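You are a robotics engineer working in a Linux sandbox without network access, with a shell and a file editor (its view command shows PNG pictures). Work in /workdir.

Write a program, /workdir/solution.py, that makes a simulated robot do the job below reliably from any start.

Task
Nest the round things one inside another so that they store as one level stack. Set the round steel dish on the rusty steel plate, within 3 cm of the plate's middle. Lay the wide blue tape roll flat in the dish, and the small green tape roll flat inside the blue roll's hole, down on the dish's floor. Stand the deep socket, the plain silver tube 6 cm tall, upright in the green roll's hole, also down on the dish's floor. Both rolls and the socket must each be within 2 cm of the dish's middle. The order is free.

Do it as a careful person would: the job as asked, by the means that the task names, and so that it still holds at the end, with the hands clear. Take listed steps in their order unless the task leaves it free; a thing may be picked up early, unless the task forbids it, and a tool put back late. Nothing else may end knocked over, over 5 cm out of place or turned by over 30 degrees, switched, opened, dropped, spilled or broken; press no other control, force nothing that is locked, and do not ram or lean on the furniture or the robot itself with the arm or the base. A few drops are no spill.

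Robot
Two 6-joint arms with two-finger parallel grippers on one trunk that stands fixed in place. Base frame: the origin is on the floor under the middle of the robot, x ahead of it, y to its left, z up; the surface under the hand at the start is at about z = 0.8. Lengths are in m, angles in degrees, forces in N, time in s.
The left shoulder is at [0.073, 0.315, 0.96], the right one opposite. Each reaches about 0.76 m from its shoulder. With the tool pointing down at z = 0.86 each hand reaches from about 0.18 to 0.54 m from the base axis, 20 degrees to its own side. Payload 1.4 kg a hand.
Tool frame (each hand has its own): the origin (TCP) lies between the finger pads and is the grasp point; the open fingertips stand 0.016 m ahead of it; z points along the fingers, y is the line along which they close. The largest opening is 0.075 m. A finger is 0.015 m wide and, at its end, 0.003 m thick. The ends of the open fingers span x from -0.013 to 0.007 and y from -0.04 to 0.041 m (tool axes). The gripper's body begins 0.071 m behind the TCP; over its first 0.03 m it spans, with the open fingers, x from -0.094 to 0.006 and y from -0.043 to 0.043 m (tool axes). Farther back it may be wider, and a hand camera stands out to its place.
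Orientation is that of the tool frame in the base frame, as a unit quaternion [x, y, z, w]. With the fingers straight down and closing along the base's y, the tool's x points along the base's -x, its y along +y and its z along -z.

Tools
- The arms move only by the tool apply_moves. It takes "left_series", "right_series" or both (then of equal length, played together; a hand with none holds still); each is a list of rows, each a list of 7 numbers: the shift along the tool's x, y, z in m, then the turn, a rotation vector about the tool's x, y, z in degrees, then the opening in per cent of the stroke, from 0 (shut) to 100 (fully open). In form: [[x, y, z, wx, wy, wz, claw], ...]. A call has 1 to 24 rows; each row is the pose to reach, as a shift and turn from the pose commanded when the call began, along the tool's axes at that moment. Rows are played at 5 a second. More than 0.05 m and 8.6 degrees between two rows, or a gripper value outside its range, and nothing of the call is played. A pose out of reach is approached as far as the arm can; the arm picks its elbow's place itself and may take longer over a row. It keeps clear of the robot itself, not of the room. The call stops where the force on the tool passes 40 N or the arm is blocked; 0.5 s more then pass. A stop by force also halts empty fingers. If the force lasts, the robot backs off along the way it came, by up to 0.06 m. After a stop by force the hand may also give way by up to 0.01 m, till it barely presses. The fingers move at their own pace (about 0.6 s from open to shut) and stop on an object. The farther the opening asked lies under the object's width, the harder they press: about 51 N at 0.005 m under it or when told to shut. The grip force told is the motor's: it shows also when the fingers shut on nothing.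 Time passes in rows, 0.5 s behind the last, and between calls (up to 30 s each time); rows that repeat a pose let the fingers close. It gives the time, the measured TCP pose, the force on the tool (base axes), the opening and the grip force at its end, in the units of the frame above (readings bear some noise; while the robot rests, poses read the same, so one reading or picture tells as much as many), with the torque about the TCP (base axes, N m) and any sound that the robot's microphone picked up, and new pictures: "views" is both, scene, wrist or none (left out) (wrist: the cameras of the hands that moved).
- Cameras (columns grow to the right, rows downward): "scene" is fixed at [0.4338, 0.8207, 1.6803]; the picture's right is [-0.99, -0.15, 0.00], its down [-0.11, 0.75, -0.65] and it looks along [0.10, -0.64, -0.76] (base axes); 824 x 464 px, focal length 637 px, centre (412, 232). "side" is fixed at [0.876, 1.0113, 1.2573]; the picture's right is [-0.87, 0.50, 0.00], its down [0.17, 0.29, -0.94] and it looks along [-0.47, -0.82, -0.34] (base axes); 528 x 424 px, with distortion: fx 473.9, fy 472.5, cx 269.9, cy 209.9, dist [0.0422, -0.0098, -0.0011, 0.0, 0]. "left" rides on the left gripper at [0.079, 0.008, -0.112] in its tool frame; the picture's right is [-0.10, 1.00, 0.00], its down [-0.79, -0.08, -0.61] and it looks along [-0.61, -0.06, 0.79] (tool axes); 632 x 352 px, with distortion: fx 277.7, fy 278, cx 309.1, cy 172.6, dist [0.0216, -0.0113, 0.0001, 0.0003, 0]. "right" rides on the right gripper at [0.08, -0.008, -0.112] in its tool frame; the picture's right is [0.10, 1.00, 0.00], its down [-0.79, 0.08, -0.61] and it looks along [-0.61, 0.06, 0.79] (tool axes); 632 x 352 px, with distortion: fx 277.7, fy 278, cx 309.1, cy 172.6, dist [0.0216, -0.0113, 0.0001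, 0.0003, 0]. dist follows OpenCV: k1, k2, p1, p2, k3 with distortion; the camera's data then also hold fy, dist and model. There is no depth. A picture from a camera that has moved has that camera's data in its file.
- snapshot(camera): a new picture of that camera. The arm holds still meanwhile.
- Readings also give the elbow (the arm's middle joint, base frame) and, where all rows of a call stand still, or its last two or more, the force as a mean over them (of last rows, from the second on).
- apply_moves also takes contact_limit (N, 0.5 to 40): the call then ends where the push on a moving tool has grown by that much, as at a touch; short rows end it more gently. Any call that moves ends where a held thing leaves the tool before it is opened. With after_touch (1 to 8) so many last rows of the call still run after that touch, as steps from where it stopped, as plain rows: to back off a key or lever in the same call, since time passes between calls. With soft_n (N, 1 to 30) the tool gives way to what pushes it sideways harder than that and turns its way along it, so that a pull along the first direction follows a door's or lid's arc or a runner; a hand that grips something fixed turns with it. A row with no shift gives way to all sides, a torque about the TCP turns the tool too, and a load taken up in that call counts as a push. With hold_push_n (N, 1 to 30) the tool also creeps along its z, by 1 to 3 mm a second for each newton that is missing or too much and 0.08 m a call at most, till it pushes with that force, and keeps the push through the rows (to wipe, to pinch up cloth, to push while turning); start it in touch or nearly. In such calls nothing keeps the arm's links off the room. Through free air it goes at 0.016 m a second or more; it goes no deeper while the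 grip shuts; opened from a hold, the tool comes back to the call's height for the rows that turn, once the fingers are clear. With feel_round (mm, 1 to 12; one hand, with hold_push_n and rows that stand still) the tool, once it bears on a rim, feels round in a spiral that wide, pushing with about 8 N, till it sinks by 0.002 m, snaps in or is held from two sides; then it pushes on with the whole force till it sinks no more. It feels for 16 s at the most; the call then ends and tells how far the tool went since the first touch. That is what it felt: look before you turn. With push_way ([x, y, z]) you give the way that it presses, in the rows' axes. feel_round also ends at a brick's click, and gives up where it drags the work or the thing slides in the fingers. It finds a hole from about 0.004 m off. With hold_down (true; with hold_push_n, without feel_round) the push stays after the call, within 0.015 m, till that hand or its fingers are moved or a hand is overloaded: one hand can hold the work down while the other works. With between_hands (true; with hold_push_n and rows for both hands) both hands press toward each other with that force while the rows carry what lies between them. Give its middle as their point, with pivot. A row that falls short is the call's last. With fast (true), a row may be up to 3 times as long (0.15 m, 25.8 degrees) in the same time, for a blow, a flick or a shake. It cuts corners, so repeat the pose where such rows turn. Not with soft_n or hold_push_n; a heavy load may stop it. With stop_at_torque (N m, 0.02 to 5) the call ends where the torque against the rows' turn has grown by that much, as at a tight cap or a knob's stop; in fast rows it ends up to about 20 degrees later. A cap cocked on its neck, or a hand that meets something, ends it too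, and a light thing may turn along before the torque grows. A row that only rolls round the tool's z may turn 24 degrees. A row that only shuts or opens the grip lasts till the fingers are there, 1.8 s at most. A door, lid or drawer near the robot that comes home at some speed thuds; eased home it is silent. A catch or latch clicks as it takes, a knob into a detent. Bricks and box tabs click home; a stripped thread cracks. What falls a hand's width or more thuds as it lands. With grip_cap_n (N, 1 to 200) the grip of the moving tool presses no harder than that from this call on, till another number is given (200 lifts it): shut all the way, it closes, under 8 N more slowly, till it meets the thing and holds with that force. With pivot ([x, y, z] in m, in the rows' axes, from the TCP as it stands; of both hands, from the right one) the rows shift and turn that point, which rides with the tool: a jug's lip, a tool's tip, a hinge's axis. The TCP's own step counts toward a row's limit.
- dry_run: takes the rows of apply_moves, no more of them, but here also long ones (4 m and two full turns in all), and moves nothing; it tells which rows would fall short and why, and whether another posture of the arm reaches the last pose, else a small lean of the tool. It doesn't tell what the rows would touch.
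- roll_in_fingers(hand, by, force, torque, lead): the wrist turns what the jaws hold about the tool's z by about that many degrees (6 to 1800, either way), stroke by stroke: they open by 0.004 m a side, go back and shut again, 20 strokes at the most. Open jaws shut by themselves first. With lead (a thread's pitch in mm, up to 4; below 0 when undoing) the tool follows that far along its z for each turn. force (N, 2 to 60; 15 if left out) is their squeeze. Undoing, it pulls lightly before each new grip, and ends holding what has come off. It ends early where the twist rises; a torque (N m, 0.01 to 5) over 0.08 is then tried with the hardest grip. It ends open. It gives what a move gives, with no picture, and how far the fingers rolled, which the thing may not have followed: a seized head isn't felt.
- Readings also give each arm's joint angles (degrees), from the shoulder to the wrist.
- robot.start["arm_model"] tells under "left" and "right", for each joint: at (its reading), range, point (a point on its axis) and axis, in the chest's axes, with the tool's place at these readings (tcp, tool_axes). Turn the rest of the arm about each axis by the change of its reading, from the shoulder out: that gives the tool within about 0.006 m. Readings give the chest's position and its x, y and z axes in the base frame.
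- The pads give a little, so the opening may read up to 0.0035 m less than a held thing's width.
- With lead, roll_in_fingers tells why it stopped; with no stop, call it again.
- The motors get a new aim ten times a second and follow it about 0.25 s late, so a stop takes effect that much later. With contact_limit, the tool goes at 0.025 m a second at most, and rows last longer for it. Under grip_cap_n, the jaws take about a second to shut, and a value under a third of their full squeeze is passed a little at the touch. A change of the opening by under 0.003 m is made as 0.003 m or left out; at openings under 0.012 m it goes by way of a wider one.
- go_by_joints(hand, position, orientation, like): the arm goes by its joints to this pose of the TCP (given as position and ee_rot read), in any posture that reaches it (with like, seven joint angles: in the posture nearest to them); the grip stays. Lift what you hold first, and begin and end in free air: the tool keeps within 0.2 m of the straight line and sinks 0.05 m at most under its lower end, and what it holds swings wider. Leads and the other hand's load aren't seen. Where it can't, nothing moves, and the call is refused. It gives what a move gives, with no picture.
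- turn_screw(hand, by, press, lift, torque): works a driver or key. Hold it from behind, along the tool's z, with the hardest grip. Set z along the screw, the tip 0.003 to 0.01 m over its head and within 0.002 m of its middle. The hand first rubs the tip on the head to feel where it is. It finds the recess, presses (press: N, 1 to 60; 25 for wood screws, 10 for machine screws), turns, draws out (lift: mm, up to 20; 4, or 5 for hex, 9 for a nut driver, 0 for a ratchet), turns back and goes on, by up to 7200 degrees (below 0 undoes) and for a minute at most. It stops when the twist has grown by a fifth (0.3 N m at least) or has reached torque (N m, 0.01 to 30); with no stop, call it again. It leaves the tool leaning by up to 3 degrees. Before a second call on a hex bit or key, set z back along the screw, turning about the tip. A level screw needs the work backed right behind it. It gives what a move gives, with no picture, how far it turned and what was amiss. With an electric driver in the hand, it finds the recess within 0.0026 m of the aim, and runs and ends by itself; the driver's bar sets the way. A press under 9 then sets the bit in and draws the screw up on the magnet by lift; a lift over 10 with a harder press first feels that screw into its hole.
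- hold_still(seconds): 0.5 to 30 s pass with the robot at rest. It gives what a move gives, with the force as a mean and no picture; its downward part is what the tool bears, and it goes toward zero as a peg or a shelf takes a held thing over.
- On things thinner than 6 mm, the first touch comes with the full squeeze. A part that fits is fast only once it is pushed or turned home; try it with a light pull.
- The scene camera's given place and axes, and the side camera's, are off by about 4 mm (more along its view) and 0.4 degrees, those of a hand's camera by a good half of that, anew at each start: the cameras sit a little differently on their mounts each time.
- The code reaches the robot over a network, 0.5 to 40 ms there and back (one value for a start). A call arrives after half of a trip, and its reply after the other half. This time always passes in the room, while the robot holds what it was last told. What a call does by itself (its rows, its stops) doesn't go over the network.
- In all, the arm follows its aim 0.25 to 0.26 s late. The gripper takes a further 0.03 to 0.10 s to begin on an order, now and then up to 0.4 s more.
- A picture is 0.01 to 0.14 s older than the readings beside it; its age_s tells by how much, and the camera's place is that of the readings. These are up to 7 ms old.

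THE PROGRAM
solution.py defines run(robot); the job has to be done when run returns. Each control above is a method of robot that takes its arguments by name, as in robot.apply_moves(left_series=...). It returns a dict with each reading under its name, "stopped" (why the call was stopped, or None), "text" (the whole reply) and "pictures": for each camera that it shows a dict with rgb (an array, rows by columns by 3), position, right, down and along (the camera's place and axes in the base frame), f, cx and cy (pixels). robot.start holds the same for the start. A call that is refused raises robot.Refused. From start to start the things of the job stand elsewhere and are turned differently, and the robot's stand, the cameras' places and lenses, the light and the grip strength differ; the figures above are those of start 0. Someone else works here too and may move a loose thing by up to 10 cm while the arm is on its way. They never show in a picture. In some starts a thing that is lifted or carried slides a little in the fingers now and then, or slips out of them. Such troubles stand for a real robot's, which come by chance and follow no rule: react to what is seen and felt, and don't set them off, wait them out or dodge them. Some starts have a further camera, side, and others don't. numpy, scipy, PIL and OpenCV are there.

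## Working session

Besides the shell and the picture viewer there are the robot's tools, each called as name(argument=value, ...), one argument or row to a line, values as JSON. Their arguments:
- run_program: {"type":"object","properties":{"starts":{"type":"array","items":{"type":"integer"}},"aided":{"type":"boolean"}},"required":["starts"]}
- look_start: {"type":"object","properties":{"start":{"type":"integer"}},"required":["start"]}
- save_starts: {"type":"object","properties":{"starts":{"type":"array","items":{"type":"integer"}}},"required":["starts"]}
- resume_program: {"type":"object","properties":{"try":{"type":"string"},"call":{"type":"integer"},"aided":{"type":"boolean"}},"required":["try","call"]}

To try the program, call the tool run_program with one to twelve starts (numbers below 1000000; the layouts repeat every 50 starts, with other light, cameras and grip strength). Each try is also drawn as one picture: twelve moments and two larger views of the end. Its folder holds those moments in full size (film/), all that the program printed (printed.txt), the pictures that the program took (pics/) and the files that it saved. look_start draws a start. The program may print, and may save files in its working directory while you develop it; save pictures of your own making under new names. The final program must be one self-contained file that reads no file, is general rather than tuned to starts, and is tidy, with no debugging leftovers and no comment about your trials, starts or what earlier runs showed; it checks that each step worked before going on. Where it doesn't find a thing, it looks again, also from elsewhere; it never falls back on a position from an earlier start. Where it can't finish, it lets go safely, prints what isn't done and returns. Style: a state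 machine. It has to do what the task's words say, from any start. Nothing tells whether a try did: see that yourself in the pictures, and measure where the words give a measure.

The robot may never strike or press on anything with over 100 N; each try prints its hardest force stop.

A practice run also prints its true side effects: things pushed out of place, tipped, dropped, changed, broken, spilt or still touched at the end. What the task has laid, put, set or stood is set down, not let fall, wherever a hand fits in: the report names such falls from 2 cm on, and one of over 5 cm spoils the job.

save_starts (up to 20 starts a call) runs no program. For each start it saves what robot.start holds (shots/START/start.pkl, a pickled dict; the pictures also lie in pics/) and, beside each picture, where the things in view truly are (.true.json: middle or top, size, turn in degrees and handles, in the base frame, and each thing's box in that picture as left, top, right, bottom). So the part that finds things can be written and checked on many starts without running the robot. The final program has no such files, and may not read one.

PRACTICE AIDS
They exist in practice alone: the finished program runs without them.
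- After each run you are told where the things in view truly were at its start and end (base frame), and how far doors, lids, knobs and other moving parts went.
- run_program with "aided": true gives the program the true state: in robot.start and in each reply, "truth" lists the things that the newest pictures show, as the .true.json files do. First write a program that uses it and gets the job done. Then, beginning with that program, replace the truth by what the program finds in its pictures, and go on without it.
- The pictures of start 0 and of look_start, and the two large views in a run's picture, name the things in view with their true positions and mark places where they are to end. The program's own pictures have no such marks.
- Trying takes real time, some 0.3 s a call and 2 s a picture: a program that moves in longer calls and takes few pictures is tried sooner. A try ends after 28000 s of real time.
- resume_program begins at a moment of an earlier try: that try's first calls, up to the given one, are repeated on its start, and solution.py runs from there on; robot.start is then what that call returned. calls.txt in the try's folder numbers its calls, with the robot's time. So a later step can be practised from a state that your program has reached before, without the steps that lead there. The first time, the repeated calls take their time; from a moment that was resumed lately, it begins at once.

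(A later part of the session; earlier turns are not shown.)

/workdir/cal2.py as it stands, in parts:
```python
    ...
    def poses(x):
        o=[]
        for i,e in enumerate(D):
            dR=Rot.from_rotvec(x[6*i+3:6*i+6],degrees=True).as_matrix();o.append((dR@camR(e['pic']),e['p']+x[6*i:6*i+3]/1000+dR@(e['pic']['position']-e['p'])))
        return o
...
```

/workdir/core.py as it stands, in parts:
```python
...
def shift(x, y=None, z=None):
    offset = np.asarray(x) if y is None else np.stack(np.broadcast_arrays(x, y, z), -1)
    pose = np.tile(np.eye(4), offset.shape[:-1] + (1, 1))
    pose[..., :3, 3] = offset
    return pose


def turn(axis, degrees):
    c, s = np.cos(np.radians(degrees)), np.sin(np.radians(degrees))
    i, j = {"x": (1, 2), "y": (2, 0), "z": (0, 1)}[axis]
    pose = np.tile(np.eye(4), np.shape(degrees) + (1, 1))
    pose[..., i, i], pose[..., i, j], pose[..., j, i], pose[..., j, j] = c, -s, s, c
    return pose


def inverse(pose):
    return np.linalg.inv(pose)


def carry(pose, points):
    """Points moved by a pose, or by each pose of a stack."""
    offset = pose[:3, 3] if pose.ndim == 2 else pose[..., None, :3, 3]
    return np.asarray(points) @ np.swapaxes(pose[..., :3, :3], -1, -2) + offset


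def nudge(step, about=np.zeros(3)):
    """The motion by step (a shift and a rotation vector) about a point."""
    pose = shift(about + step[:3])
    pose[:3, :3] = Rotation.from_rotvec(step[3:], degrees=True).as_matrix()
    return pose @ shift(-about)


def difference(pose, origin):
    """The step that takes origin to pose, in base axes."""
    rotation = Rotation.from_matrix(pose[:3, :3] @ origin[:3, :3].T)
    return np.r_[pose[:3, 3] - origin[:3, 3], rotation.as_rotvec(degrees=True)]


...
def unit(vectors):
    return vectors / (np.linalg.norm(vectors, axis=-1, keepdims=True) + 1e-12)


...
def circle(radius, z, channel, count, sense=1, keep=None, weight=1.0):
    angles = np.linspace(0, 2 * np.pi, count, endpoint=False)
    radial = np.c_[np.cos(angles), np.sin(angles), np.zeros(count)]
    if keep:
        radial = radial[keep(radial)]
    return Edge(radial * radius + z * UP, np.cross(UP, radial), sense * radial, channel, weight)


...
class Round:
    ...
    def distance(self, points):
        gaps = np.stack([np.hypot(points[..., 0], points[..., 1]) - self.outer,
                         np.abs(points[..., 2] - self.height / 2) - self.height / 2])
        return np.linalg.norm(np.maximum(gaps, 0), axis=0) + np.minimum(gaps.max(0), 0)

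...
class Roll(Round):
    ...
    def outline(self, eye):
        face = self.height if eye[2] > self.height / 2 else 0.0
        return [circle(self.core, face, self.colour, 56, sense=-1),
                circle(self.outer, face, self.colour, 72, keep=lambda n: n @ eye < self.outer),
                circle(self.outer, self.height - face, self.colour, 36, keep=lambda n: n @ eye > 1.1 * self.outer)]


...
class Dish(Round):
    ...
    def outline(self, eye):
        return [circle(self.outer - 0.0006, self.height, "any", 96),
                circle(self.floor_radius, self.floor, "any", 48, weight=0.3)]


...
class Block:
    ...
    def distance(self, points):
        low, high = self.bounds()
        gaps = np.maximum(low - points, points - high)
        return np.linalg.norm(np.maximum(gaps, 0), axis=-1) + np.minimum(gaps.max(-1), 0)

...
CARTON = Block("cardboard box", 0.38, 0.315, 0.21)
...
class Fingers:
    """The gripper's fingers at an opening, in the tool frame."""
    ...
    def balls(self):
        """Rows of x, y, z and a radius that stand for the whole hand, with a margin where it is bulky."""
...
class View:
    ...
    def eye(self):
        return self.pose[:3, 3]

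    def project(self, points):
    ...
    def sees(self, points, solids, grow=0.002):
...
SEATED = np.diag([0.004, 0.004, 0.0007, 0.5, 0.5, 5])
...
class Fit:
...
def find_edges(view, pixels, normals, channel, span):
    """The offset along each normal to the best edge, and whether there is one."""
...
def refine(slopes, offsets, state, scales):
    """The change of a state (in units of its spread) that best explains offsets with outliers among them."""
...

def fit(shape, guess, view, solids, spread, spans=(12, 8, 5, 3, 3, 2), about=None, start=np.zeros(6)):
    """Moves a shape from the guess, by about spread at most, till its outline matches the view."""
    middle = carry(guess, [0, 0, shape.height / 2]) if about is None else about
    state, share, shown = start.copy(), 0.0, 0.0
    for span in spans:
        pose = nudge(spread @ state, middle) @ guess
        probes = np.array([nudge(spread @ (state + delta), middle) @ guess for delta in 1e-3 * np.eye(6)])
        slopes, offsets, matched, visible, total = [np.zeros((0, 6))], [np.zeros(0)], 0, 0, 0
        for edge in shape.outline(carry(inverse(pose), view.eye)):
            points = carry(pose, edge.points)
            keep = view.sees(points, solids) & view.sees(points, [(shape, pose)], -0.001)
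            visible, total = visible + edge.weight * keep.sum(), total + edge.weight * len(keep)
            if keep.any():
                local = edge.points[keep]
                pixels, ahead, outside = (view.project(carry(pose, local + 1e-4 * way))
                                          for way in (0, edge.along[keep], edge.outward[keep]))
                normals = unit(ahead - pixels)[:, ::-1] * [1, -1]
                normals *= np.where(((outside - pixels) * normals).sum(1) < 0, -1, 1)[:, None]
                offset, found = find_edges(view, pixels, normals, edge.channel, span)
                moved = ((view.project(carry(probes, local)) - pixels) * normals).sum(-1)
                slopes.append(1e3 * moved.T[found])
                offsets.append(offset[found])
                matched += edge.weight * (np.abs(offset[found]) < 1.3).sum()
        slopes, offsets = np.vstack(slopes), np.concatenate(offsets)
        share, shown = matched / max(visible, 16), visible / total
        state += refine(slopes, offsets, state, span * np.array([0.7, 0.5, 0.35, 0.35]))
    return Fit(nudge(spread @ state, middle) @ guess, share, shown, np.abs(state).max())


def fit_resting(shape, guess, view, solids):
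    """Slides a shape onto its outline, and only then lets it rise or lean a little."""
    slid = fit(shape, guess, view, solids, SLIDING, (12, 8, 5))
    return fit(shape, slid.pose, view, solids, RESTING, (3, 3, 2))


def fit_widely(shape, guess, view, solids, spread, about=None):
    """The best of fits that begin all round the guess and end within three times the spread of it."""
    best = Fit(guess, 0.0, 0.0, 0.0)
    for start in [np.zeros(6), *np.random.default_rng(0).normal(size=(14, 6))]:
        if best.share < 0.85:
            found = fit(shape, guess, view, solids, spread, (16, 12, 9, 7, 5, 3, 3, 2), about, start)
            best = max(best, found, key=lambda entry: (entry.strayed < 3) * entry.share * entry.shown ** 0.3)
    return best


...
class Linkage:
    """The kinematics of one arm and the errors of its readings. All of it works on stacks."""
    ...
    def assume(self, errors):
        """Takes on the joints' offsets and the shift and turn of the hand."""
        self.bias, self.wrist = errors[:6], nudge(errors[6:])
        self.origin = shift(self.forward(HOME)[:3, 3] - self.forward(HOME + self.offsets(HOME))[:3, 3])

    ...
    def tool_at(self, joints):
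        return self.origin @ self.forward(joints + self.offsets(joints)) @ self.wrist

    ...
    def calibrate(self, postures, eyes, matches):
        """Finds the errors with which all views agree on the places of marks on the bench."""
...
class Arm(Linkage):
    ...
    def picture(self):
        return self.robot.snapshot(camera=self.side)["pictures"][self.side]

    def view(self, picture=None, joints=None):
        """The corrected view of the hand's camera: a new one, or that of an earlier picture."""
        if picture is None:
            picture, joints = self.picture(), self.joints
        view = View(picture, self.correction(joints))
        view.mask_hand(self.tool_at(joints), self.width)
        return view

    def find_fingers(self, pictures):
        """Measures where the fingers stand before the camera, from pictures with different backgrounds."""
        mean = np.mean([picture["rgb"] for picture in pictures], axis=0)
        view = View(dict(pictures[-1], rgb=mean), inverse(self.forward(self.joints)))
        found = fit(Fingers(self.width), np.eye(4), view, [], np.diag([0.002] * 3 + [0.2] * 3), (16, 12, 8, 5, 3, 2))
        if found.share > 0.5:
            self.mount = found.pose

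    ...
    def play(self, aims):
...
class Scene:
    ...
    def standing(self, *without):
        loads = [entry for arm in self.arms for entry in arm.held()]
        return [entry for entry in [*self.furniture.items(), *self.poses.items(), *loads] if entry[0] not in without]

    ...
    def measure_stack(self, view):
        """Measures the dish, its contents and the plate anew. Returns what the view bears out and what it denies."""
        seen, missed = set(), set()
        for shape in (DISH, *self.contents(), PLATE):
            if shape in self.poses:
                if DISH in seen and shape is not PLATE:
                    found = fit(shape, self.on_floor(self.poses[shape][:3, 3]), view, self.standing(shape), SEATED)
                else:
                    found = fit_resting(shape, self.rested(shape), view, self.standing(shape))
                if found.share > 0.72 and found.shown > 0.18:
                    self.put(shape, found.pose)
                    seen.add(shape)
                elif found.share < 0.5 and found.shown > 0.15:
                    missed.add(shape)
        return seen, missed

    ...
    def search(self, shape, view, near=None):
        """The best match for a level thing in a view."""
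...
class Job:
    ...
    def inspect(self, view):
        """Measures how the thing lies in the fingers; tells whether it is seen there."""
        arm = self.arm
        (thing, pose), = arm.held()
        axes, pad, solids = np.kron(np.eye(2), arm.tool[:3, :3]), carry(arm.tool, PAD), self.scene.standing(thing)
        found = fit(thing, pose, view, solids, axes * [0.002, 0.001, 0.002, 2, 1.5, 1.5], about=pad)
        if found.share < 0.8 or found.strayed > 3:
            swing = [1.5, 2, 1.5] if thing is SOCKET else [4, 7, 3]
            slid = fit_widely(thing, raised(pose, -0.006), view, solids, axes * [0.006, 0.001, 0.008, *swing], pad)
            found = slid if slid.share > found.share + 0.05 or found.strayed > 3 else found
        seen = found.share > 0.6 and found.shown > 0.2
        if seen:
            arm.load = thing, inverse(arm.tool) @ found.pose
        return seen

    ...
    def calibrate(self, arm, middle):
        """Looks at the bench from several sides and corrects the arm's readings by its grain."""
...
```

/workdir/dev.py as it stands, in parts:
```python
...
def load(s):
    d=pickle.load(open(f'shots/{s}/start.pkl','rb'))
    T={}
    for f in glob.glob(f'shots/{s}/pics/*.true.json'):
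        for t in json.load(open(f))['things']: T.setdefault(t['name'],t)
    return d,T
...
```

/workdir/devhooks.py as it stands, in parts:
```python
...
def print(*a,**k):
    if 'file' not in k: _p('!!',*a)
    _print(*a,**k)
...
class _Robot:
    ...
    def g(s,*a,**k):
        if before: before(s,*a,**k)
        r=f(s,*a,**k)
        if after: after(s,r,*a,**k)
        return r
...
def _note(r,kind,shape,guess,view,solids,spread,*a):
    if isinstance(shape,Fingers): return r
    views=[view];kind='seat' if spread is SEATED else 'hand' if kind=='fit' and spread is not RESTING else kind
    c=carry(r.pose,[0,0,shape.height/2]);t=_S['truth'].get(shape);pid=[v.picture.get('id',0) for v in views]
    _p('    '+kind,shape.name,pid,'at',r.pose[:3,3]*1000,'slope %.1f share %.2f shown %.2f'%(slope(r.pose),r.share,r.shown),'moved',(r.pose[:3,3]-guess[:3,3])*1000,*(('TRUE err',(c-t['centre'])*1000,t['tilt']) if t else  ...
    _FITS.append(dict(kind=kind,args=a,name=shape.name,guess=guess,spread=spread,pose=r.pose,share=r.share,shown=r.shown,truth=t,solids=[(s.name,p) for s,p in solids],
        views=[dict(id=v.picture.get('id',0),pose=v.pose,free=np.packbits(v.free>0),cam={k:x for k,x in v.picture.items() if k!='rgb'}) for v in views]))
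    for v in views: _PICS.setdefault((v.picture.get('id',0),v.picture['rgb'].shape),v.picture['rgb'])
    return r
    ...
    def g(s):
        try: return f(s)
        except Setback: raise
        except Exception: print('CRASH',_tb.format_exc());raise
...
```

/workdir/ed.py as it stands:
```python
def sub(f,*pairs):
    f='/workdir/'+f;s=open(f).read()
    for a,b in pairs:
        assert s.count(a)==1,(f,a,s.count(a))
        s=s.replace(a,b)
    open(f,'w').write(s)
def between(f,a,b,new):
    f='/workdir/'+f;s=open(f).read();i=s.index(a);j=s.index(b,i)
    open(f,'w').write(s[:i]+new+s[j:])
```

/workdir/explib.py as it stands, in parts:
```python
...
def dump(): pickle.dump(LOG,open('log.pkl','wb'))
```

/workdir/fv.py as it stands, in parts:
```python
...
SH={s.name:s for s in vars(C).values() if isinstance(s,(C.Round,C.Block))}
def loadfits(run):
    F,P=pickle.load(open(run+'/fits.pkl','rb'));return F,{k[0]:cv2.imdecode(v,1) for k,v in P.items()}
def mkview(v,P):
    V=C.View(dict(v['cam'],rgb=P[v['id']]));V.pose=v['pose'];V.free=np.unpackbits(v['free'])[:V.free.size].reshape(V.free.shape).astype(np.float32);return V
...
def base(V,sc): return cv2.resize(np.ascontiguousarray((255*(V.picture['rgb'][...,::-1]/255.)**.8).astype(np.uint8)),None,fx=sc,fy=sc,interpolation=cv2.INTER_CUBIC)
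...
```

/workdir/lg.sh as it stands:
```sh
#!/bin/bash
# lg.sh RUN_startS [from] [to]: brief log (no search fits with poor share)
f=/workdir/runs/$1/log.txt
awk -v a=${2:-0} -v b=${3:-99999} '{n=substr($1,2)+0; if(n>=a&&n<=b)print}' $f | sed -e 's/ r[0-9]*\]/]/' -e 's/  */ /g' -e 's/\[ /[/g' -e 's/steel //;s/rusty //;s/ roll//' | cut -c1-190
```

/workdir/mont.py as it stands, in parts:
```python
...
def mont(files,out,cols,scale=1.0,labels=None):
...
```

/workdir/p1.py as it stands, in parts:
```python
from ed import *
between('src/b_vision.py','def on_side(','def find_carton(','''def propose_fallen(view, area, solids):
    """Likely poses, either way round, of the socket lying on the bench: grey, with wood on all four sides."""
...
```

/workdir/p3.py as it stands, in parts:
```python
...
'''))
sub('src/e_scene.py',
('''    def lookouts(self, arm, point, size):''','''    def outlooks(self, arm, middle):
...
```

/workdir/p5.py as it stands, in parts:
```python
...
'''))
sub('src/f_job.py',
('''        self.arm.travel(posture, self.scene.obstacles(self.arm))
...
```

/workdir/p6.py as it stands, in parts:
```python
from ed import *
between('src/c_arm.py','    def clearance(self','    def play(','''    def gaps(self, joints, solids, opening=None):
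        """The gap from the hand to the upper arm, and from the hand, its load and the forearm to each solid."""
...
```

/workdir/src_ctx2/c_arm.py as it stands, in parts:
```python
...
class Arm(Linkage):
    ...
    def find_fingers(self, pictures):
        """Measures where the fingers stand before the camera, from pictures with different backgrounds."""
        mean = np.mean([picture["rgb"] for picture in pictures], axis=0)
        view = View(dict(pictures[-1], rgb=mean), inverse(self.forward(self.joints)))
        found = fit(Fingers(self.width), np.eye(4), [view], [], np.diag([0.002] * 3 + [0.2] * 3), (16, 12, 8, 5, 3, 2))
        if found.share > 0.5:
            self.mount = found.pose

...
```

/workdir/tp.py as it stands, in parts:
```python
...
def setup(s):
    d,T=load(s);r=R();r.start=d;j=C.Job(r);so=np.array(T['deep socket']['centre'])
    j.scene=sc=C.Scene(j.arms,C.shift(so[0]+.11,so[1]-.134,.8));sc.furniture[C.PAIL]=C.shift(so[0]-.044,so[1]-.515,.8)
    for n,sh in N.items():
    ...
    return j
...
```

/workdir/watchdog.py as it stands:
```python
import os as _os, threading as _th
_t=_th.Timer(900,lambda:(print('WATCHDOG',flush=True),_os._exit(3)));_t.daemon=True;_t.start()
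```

View /workdir/runs/023_start130/film.png

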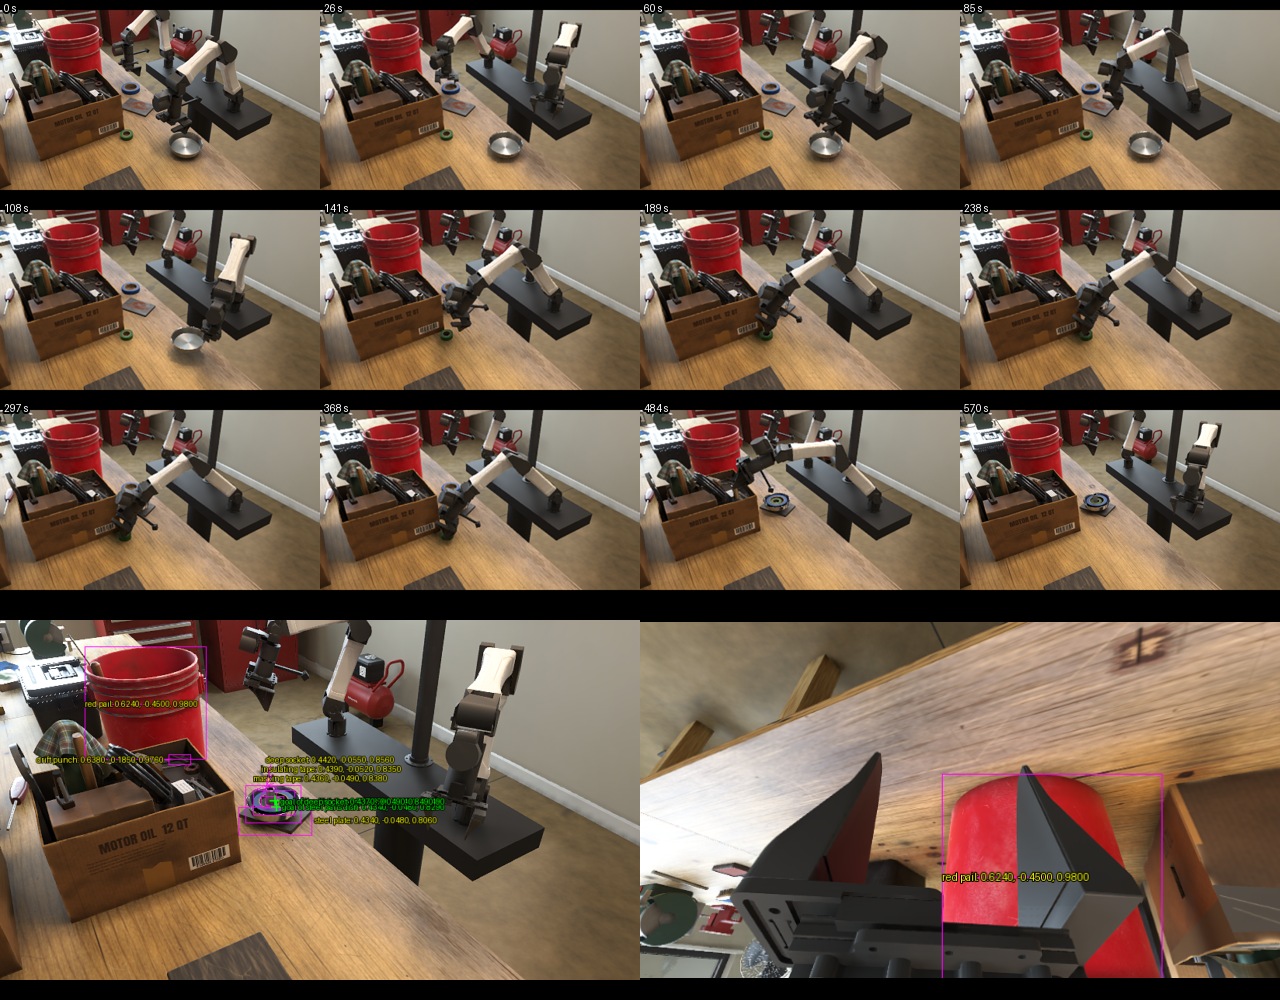

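```bash
cd /workdir && cat > cb.py <<'E'
import pickle,numpy as np,core as C
np.set_printoptions(precision=0,suppress=True,linewidth=200)
P,_=pickle.load(open('runs/023_start130/play.pkl','rb'));L=C.Linkage('left');L.assume(np.r_[0,-.2,.1,-1.2,-1.1,5.9,np.zeros(6)])
box=C.shift(.668+.107,.065-.1325,.8);B=C.Fingers(.075).balls()
for p in P:
    if 74<=p['n']<=84 or 96<=p['n']<=100 or 181<=p['n']<=188:
        if 'q1' not in p: continue
        T=L.tool_at(p['q1']);g=C.CARTON.distance(C.carry(C.inverse(box)@T,B[:,:3]))-B[:,3];k=g.argmin()
        corner=C.carry(C.inverse(T),[.585,.09,1.01])
        print(p['n'],'gap %.0f'%(g[k]*1000),B[k]*1000,'corner in tool',corner*1000,'lag',np.round((p['aims'][-1]-p['q1'])*10),'tcp',T[:3,3]*1000)
E
python3 cb.py; for f in runs/02[13]*/log.txt; do s=$(echo $f | sed 's/.*start//;s/\/.*//'); echo -n "$s $(grep -c NOSIDE $f) "; python3 - <<E
import re,json,glob,numpy as np
l=[x for x in open('$f') if 'furniture' in x][0];v=np.array(re.search(r'box.: array\(\[(.*?)\]',l).group(1).split(','),float)
d=json.load(open(glob.glob('shots/%d/pics/*scene*.true.json'%($s%50))[0]));d=d if isinstance(d,list) else d['things']
c=[t for t in d if t['name']=='deep socket'][0]['centre'];print(v-np.array(c[:2])*1000-[107,-132.5],end='; ')
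E
done
```

```text
74 gap 10 [-80. -62. -68.  20.] corner in tool [-114.  -34.  -93.] lag [  4.  24. -12. -52.  17.  17.] tcp [563. 144. 871.]
76 gap 10 [-80. -62. -68.  20.] corner in tool [-115.  -35.  -94.] lag [  8.  49.  -0. -94.  48.  35.] tcp [567. 140. 866.]
77 gap 9 [-80. -62. -68.  20.] corner in tool [-116.  -36.  -96.] lag [   8.   63.   -1. -101.   76.   51.] tcp [567. 140. 865.]
78 gap 9 [-80. -62. -68.  20.] corner in tool [-116.  -36.  -97.] lag [   9.   62.    9. -101.   78.   52.] tcp [566. 139. 864.]
79 gap 8 [-80. -62. -68.  20.] corner in tool [-116.  -37.  -98.] lag [ 10.  62.   6. -94.  83.  47.] tcp [566. 137. 862.]
80 gap 8 [-80. -62. -68.  20.] corner in tool [-116.  -37.  -98.] lag [ 11.  62.   5. -89.  84.  47.] tcp [567. 136. 861.]
81 gap 8 [-80. -62. -68.  20.] corner in tool [-116.  -37.  -99.] lag [ 12.  61.   3. -85.  86.  43.] tcp [567. 135. 861.]
82 gap 7 [-80. -62. -68.  20.] corner in tool [-116.  -37.  -99.] lag [ 13.  59.  -2. -89.  86.  42.] tcp [567. 135. 861.]
83 gap 7 [-80. -62. -68.  20.] corner in tool [-116.  -37.  -99.] lag [ 14.  59.   7. -88.  87.  41.] tcp [567. 135. 861.]
96 gap 6 [-80. -62. -68.  20.] corner in tool [-115.  -36. -100.] lag [  5.  50.   4. -81.  65.  40.] tcp [571. 138. 862.]
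97 gap 6 [-80. -62. -68.  20.] corner in tool [-116.  -37. -101.] lag [  6.  59.   5. -81.  72.  47.] tcp [570. 137. 860.]
98 gap 6 [-80. -62. -68.  20.] corner in tool [-116.  -37. -101.] lag [  7.  58.   5. -81.  75.  44.] tcp [570. 136. 860.]
99 gap 6 [-80. -62. -68.  20.] corner in tool [-116.  -37. -101.] lag [  7.  58.   5. -79.  77.  43.] tcp [570. 135. 860.]
100 gap 5 [-80. -62. -68.  20.] corner in tool [-116.  -37. -102.] lag [  8.  58.   2. -74.  78.  40.] tcp [570. 134. 859.]
181 gap -4 [-80. -62. -68.  20.] corner in tool [-115.  -41. -117.] lag [ 0. 10.  2. -9.  3.  2.] tcp [593. 138. 848.]
182 gap -6 [-80. -62. -68.  20.] corner in tool [-117.  -44. -118.] lag [ -2.   8.   3. -11.   8.   2.] tcp [593. 140. 846.]
183 gap -6 [-80. -62. -68.  20.] corner in tool [-117.  -44. -118.] lag [ -2.   8.   3. -13.   8.   2.] tcp [593. 141. 846.]
184 gap -6 [-80. -62. -68.  20.] corner in tool [-117.  -44. -118.] lag [ -2.   8.   3. -15.   8.   2.] tcp [593. 141. 846.]
185 gap -5 [-80. -62. -68.  20.] corner in tool [-129.  -44. -132.] lag [ -0.  13.   4. -16.  20.   8.] tcp [595. 139. 827.]
186 gap -5 [-80. -62. -68.  20.] corner in tool [-131.  -42. -140.] lag [  2.   7.   6. -18.  19.  10.] tcp [594. 139. 820.]
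187 gap -5 [-80. -62. -68.  20.] corner in tool [-130.  -41. -140.] lag [ -0.  -6.   7. -21.  16.  10.] tcp [593. 138. 821.]
188 gap -6 [-80. -62. -68.  20.] corner in tool [-132.  -43. -139.] lag [ -2.  -4.   1. -15.  16.  10.] tcp [595. 141. 821.]
118 0 [-3.   2.5]; 121 0 [-3.   1.5]; 79 0 [ 2.  10.5]; 82 0 [-16.    1.5]; 83 0 [-3.  -1.5]; 84 0 [2.  7.5]; 85 0 [-5.   5.5]; 86 0 [-3.   0.5]; 87 0 [-4.  -1.5]; 89 0 [ 5.  -3.5]; 0 1 [-8.  -4.5]; 107 1 [ 2.  16.5]; 130 1 [11.   4.5]; 131 0 [0.  2.5]; 152 1 [-1.  -1.5]; 153 1 [-9.   2.5]; 166 1 [ 7.  -7.5]; 174 1 [ -2.  -16.5]; 25 1 [-11.    5.5]; 5 1 [-6.   6.5]; 72 1 [-11.   19.5]; 9 1 [-1.   6.5]; 
```

```bash
cd /workdir && cat > cc.py <<'E'
"""re-run the calibration offline; cache the close views"""
from tp import *
from fv import loadfits
import re
out={}
for run in sorted(glob.glob('runs/02[13]_*')):
    s=int(run.split('start')[1]);j=setup(s%50);_,CAL=pickle.load(open(run+'/play.pkl','rb'));F,P=loadfits(run);views=[]
    l=[x for x in open(run+'/log.txt') if 'furniture' in x][0];v=np.array(re.search(r'box.: array\(\[(.*?)\]',l).group(1).split(','),float)/1000
    true=j.scene.furniture[C.CARTON];last=int(l[1:].split()[0]);ids=set()
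    for arm in j.arms[::-1]:
        cal=[c for c in CAL if c[0]==arm.side and 6<c[1]<=last and not (c[1] in ids or ids.add(c[1]))]
        def visit(postures,count):
            for c in cal:
                arm.joints,arm.width=c[2],c[3];yield arm.view(dict(c[4],rgb=P[c[1]]),c[2])
        j.visit=visit;j.take_up=lambda a:None
        views+=j.calibrate(arm,0)
    out[s]=dict(guess=v,true=true,poses={k.name:p for k,p in j.scene.poses.items()},views=[dict(id=V.picture['id'],pose=V.pose,free=np.packbits(V.free>0),cam={k:x for k,x in V.picture.items() if k!='rgb'}) for V in views],run=run)
    print(s,len(views),end='; ',flush=True)
pickle.dump(out,open('close.pkl','wb'))
E
time timeout 560 python3 cc.py && cat > cv.py <<'E'
from fv import *
D=pickle.load(open('close.pkl','rb'))[int(sys.argv[1])];F,P=loadfits(D['run']);ims=[]
for v in D['views']:
    V=mkview(v,P);im=base(V,1);c=np.array([[1,1],[-1,1],[-1,-1],[1,-1]])*[.19,.1575]
    for a,b in zip(c,np.roll(c,1,0)):
        for p,q in (((*a,0),(*b,0)),((*a,.21),(*b,.21)),((*a,0),(*a,.21))):
            pts=C.carry(D['true'],np.linspace(p,q,25));k=V.sees(pts,[(C.CARTON,D['true'])],-.001)
            for u in V.project(pts[k]): cv2.circle(im,tuple(u.astype(int)),1,(0,255,0),-1)
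    ims.append(im)
mont(ims,'v/a.png',4,.75,[v['id'] for v in D['views']])
E
python3 cv.py 130
```

```text
118 17; 121 17; 79 17; 82 17; 83 17; 84 17; 85 17; 86 17; 87 17; 89 17; 0 16; 107 17; 130 16; 131 17; 152 16; 153 16; 166 16; 174 16; 25 16; 5 16; 72 17; 9 14; 
real	1m44.634s
user	2m22.930s
sys	0m9.614s
```

View /workdir/v/a.png

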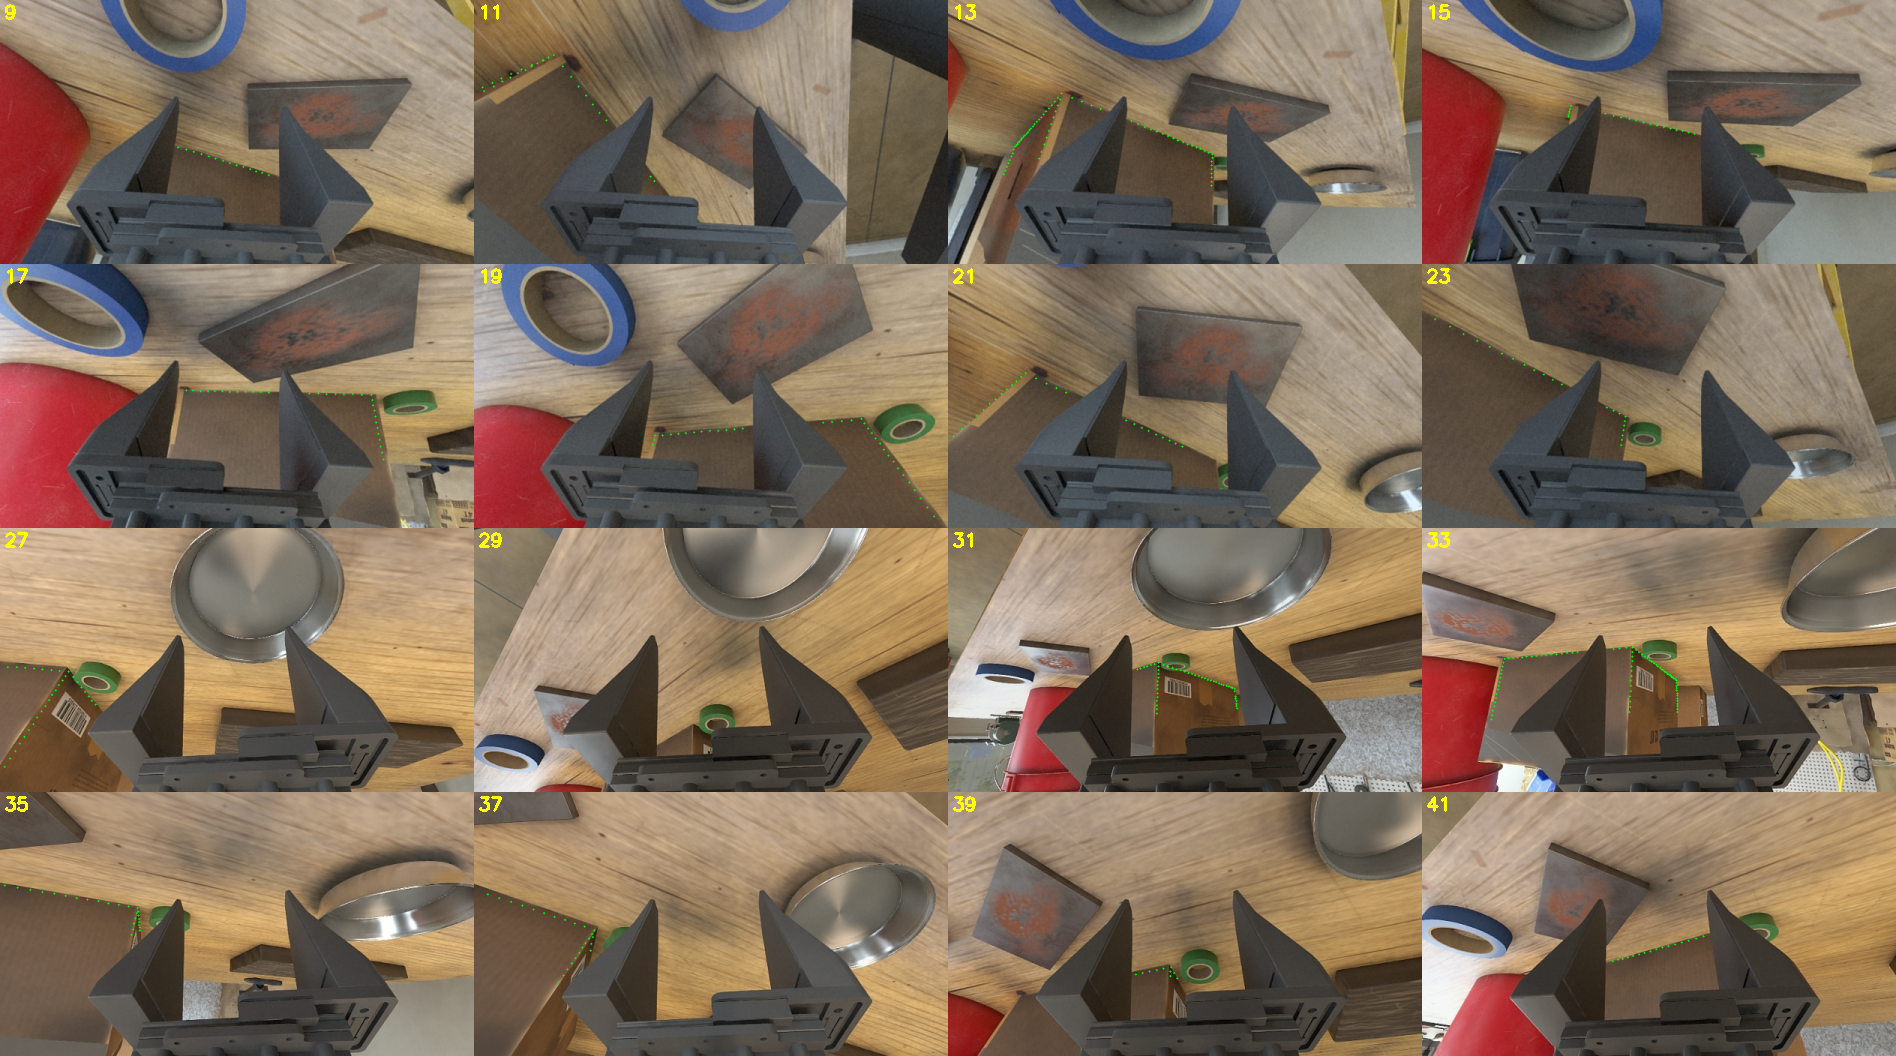

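```bash
cd /workdir && python3 - <<'E'
from ed import *
between('src/b_vision.py','def fit(shape, guess, view,','def fit_resting','''def fit(shape, guess, views, solids, spread, spans=(12, 8, 5, 3, 3, 2), about=None, start=np.zeros(6)):
    """Moves a shape from the guess, by about spread at most, till its outline matches the views."""
    middle = carry(guess, [0, 0, shape.height / 2]) if about is None else about
    state, share, shown = start.copy(), 0.0, 0.0
    for span in spans:
        pose = nudge(spread @ state, middle) @ guess
        probes = np.array([nudge(spread @ (state + delta), middle) @ guess for delta in 1e-3 * np.eye(6)])
        slopes, offsets, matched, visible, total = [np.zeros((0, 6))], [np.zeros(0)], 0, 0, 0
        for view, edge in [(view, edge) for view in views for edge in shape.outline(carry(inverse(pose), view.eye))]:
            points = carry(pose, edge.points)
            keep = view.sees(points, solids) & view.sees(points, [(shape, pose)], -0.001)
            visible, total = visible + edge.weight * keep.sum(), total + edge.weight * len(keep)
            if keep.any():
                local = edge.points[keep]
                pixels, ahead, outside = (view.project(carry(pose, local + 1e-4 * way))
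                                          for way in (0, edge.along[keep], edge.outward[keep]))
                normals = unit(ahead - pixels)[:, ::-1] * [1, -1]
                normals *= np.where(((outside - pixels) * normals).sum(1) < 0, -1, 1)[:, None]
                offset, found = find_edges(view, pixels, normals, edge.channel, span)
                moved = ((view.project(carry(probes, local)) - pixels) * normals).sum(-1)
                slopes.append(1e3 * moved.T[found])
                offsets.append(offset[found])
                matched += edge.weight * (np.abs(offset[found]) < 1.3).sum()
        slopes, offsets = np.vstack(slopes), np.concatenate(offsets)
        share, shown = matched / max(visible, 16), visible / total
        state += refine(slopes, offsets, state, span * np.array([0.7, 0.5, 0.35, 0.35]))
    return Fit(nudge(spread @ state, middle) @ guess, share, shown, np.abs(state).max())


''')
sub('src/b_vision.py',("slid = fit(shape, guess, view,","slid = fit(shape, guess, [view],"),("return fit(shape, slid.pose, view,","return fit(shape, slid.pose, [view],"),("found = fit(shape, guess, view, solids, spread, (16","found = fit(shape, guess, [view], solids, spread, (16"))
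sub('src/c_arm.py',("np.eye(4), view, [],","np.eye(4), [view], [],"))
sub('src/e_scene.py',("[:3, 3]), view, self.standing(shape), SEATED)","[:3, 3]), [view], self.standing(shape), SEATED)"))
sub('src/f_job.py',("found = fit(thing, pose, view, solids,","found = fit(thing, pose, [view], solids,"))
sub('devhooks.py',("""    if isinstance(shape,Fingers): return r
    views=[view];""","""    if isinstance(shape,Fingers) or shape is CARTON: return r
    views=view if isinstance(view,list) else [view];"""))
E
./build.sh devhooks.py; cat > cf.py <<'E'
from fv import *
import core as C,time
np.set_printoptions(precision=1,suppress=True)
D=pickle.load(open('close.pkl','rb'));rng=np.random.default_rng(0)
for s,d in D.items():
    F,P=loadfits(d['run']);V=[mkview(v,P) for v in d['views']];sol=[(SH[n],p) for n,p in d['poses'].items() if n!='socket'];o=[]
    for k in range(3):
        g=C.shift(*(d['guess'] if k==0 else d['true'][:2,3]+rng.choice([-.02,.02],2)),.8)@C.turn('z',[0,3,-3][k]);t=time.time()
        f=C.fit(C.CARTON,g,V,sol,C.SLIDING,(20,16,12,8,5,3))
        o.append('%s s%.2f'%(C.difference(f.pose,d['true'])[[0,1,5]]*[1000,1000,1],f.share))
    print(s,*o,'%.1fs'%(time.time()-t))
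E
python3 cf.py
```

```text
118 [-9.6  5.4  0.3] s0.68 [-9.6  5.4  0.4] s0.69 [-9.6  5.4  0.4] s0.70 0.3s
121 [-9.2 -0.  -0.3] s0.72 [-9.3 -0.7 -0.3] s0.73 [-9.2 -0.1 -0.3] s0.72 0.3s
79 [-6.1  5.9  1.3] s0.65 [-6.2 20.2  0.9] s0.59 [-6.1  6.   1.3] s0.66 0.3s
82 [-6.9  1.7  0.2] s0.82 [-6.9  1.7  0.2] s0.83 [-6.9  1.8  0.2] s0.82 0.2s
83 [-7.9 -1.1 -0.2] s0.83 [-7.9 -1.1 -0.2] s0.83 [-7.9 -1.1 -0.2] s0.83 0.3s
84 [-8.1  1.9  0.1] s0.80 [-8.1  1.9  0.1] s0.81 [-8.1  1.9  0.1] s0.81 0.3s
85 [-5.9 -1.4 -0.4] s0.81 [-5.9 -1.4 -0.4] s0.81 [-5.9 -1.4 -0.4] s0.81 0.3s
86 [-8.1 -0.6 -0.9] s0.82 [-8.1 -0.6 -0.9] s0.82 [-8.  -0.7 -0.9] s0.81 0.3s
87 [-7.9  1.5 -0.3] s0.80 [-7.9  1.5 -0.3] s0.80 [-7.9  1.5 -0.3] s0.81 0.3s
89 [-9.9  3.2  0.2] s0.80 [-10.    3.2   0.2] s0.80 [-10.    3.1   0.2] s0.80 0.3s
0 [-5.3 -0.8 -0.4] s0.82 [-5.3 -0.8 -0.5] s0.81 [-5.3 -0.8 -0.5] s0.82 0.2s
107 [-7.8 -0.8 -0.7] s0.71 [-7.8 -0.8 -0.7] s0.71 [-7.8 -0.8 -0.7] s0.71 0.3s
130 [-6.8  1.1 -0.2] s0.84 [-6.6 14.6  0.2] s0.62 [-6.8  1.1 -0.2] s0.84 0.3s
131 [-8.4 -1.2 -0.2] s0.78 [-8.4 -1.2 -0.2] s0.79 [-8.4 -1.2 -0.2] s0.79 0.3s
152 [-6.9  2.4  0.3] s0.86 [-6.9  2.4  0.3] s0.86 [-6.9  2.5  0.3] s0.87 0.3s
153 [-9.   1.2  0.2] s0.95 [-9.   1.2  0.3] s0.94 [-9.   1.2  0.3] s0.94 0.2s
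166 [-9.7  2.6  0.1] s0.82 [-9.7  2.6  0.1] s0.81 [-9.7  2.7  0.1] s0.81 0.2s
174 [-5.  -3.5 -1. ] s0.76 [-5.  -3.3 -1. ] s0.74 [-5.  -3.5 -1. ] s0.75 0.2s
25 [-4.5 -0.9 -0.1] s0.83 [-4.5 -0.9 -0.1] s0.83 [-4.5 -0.9 -0.1] s0.83 0.2s
5 [-8.1 -2.4 -0.2] s0.90 [-8.1 -2.4 -0.2] s0.90 [-8.1 -2.5 -0.2] s0.90 0.2s
72 [-7.9 -2.2 -0.3] s0.81 [-7.9 -2.2 -0.3] s0.81 [-7.9 -2.2 -0.3] s0.81 0.2s
9 [-8.2 -5.2 -0.4] s0.77 [-8.2 -5.2 -0.4] s0.77 [-8.2 -5.2 -0.4] s0.77 0.2s
```

```bash
cd /workdir; wc -l src/*.py; cat build.sh; cat br.sh
```

```text
  276 src/a_geo.py
  360 src/b_vision.py
  267 src/c_arm.py
   81 src/d_plan.py
  235 src/e_scene.py
  520 src/f_job.py
 1739 total
#!/bin/bash
# ./build.sh [extra dev file]
cd /workdir; cat src/*.py > core.py
if [ -n "$1" ]; then cat core.py watchdog.py "$@" > solution.py; else cp core.py solution.py; fi
python3 -m py_compile solution.py
#!/bin/bash
# br.sh RUN from to [pattern]: very brief log
./lg.sh $1 ${2:-0} ${3:-9999} | grep -E "${4:-==|plan |!!|STOP|nested|MOVED}" | sed -e 's/moved \[[^]]*\]//;s/ t[0-9]*\]/]/;s/TRUE err/E/;s/share /s/;s/shown /v/;s/slope /sl/;s/  */ /g' | cut -c1-130
```

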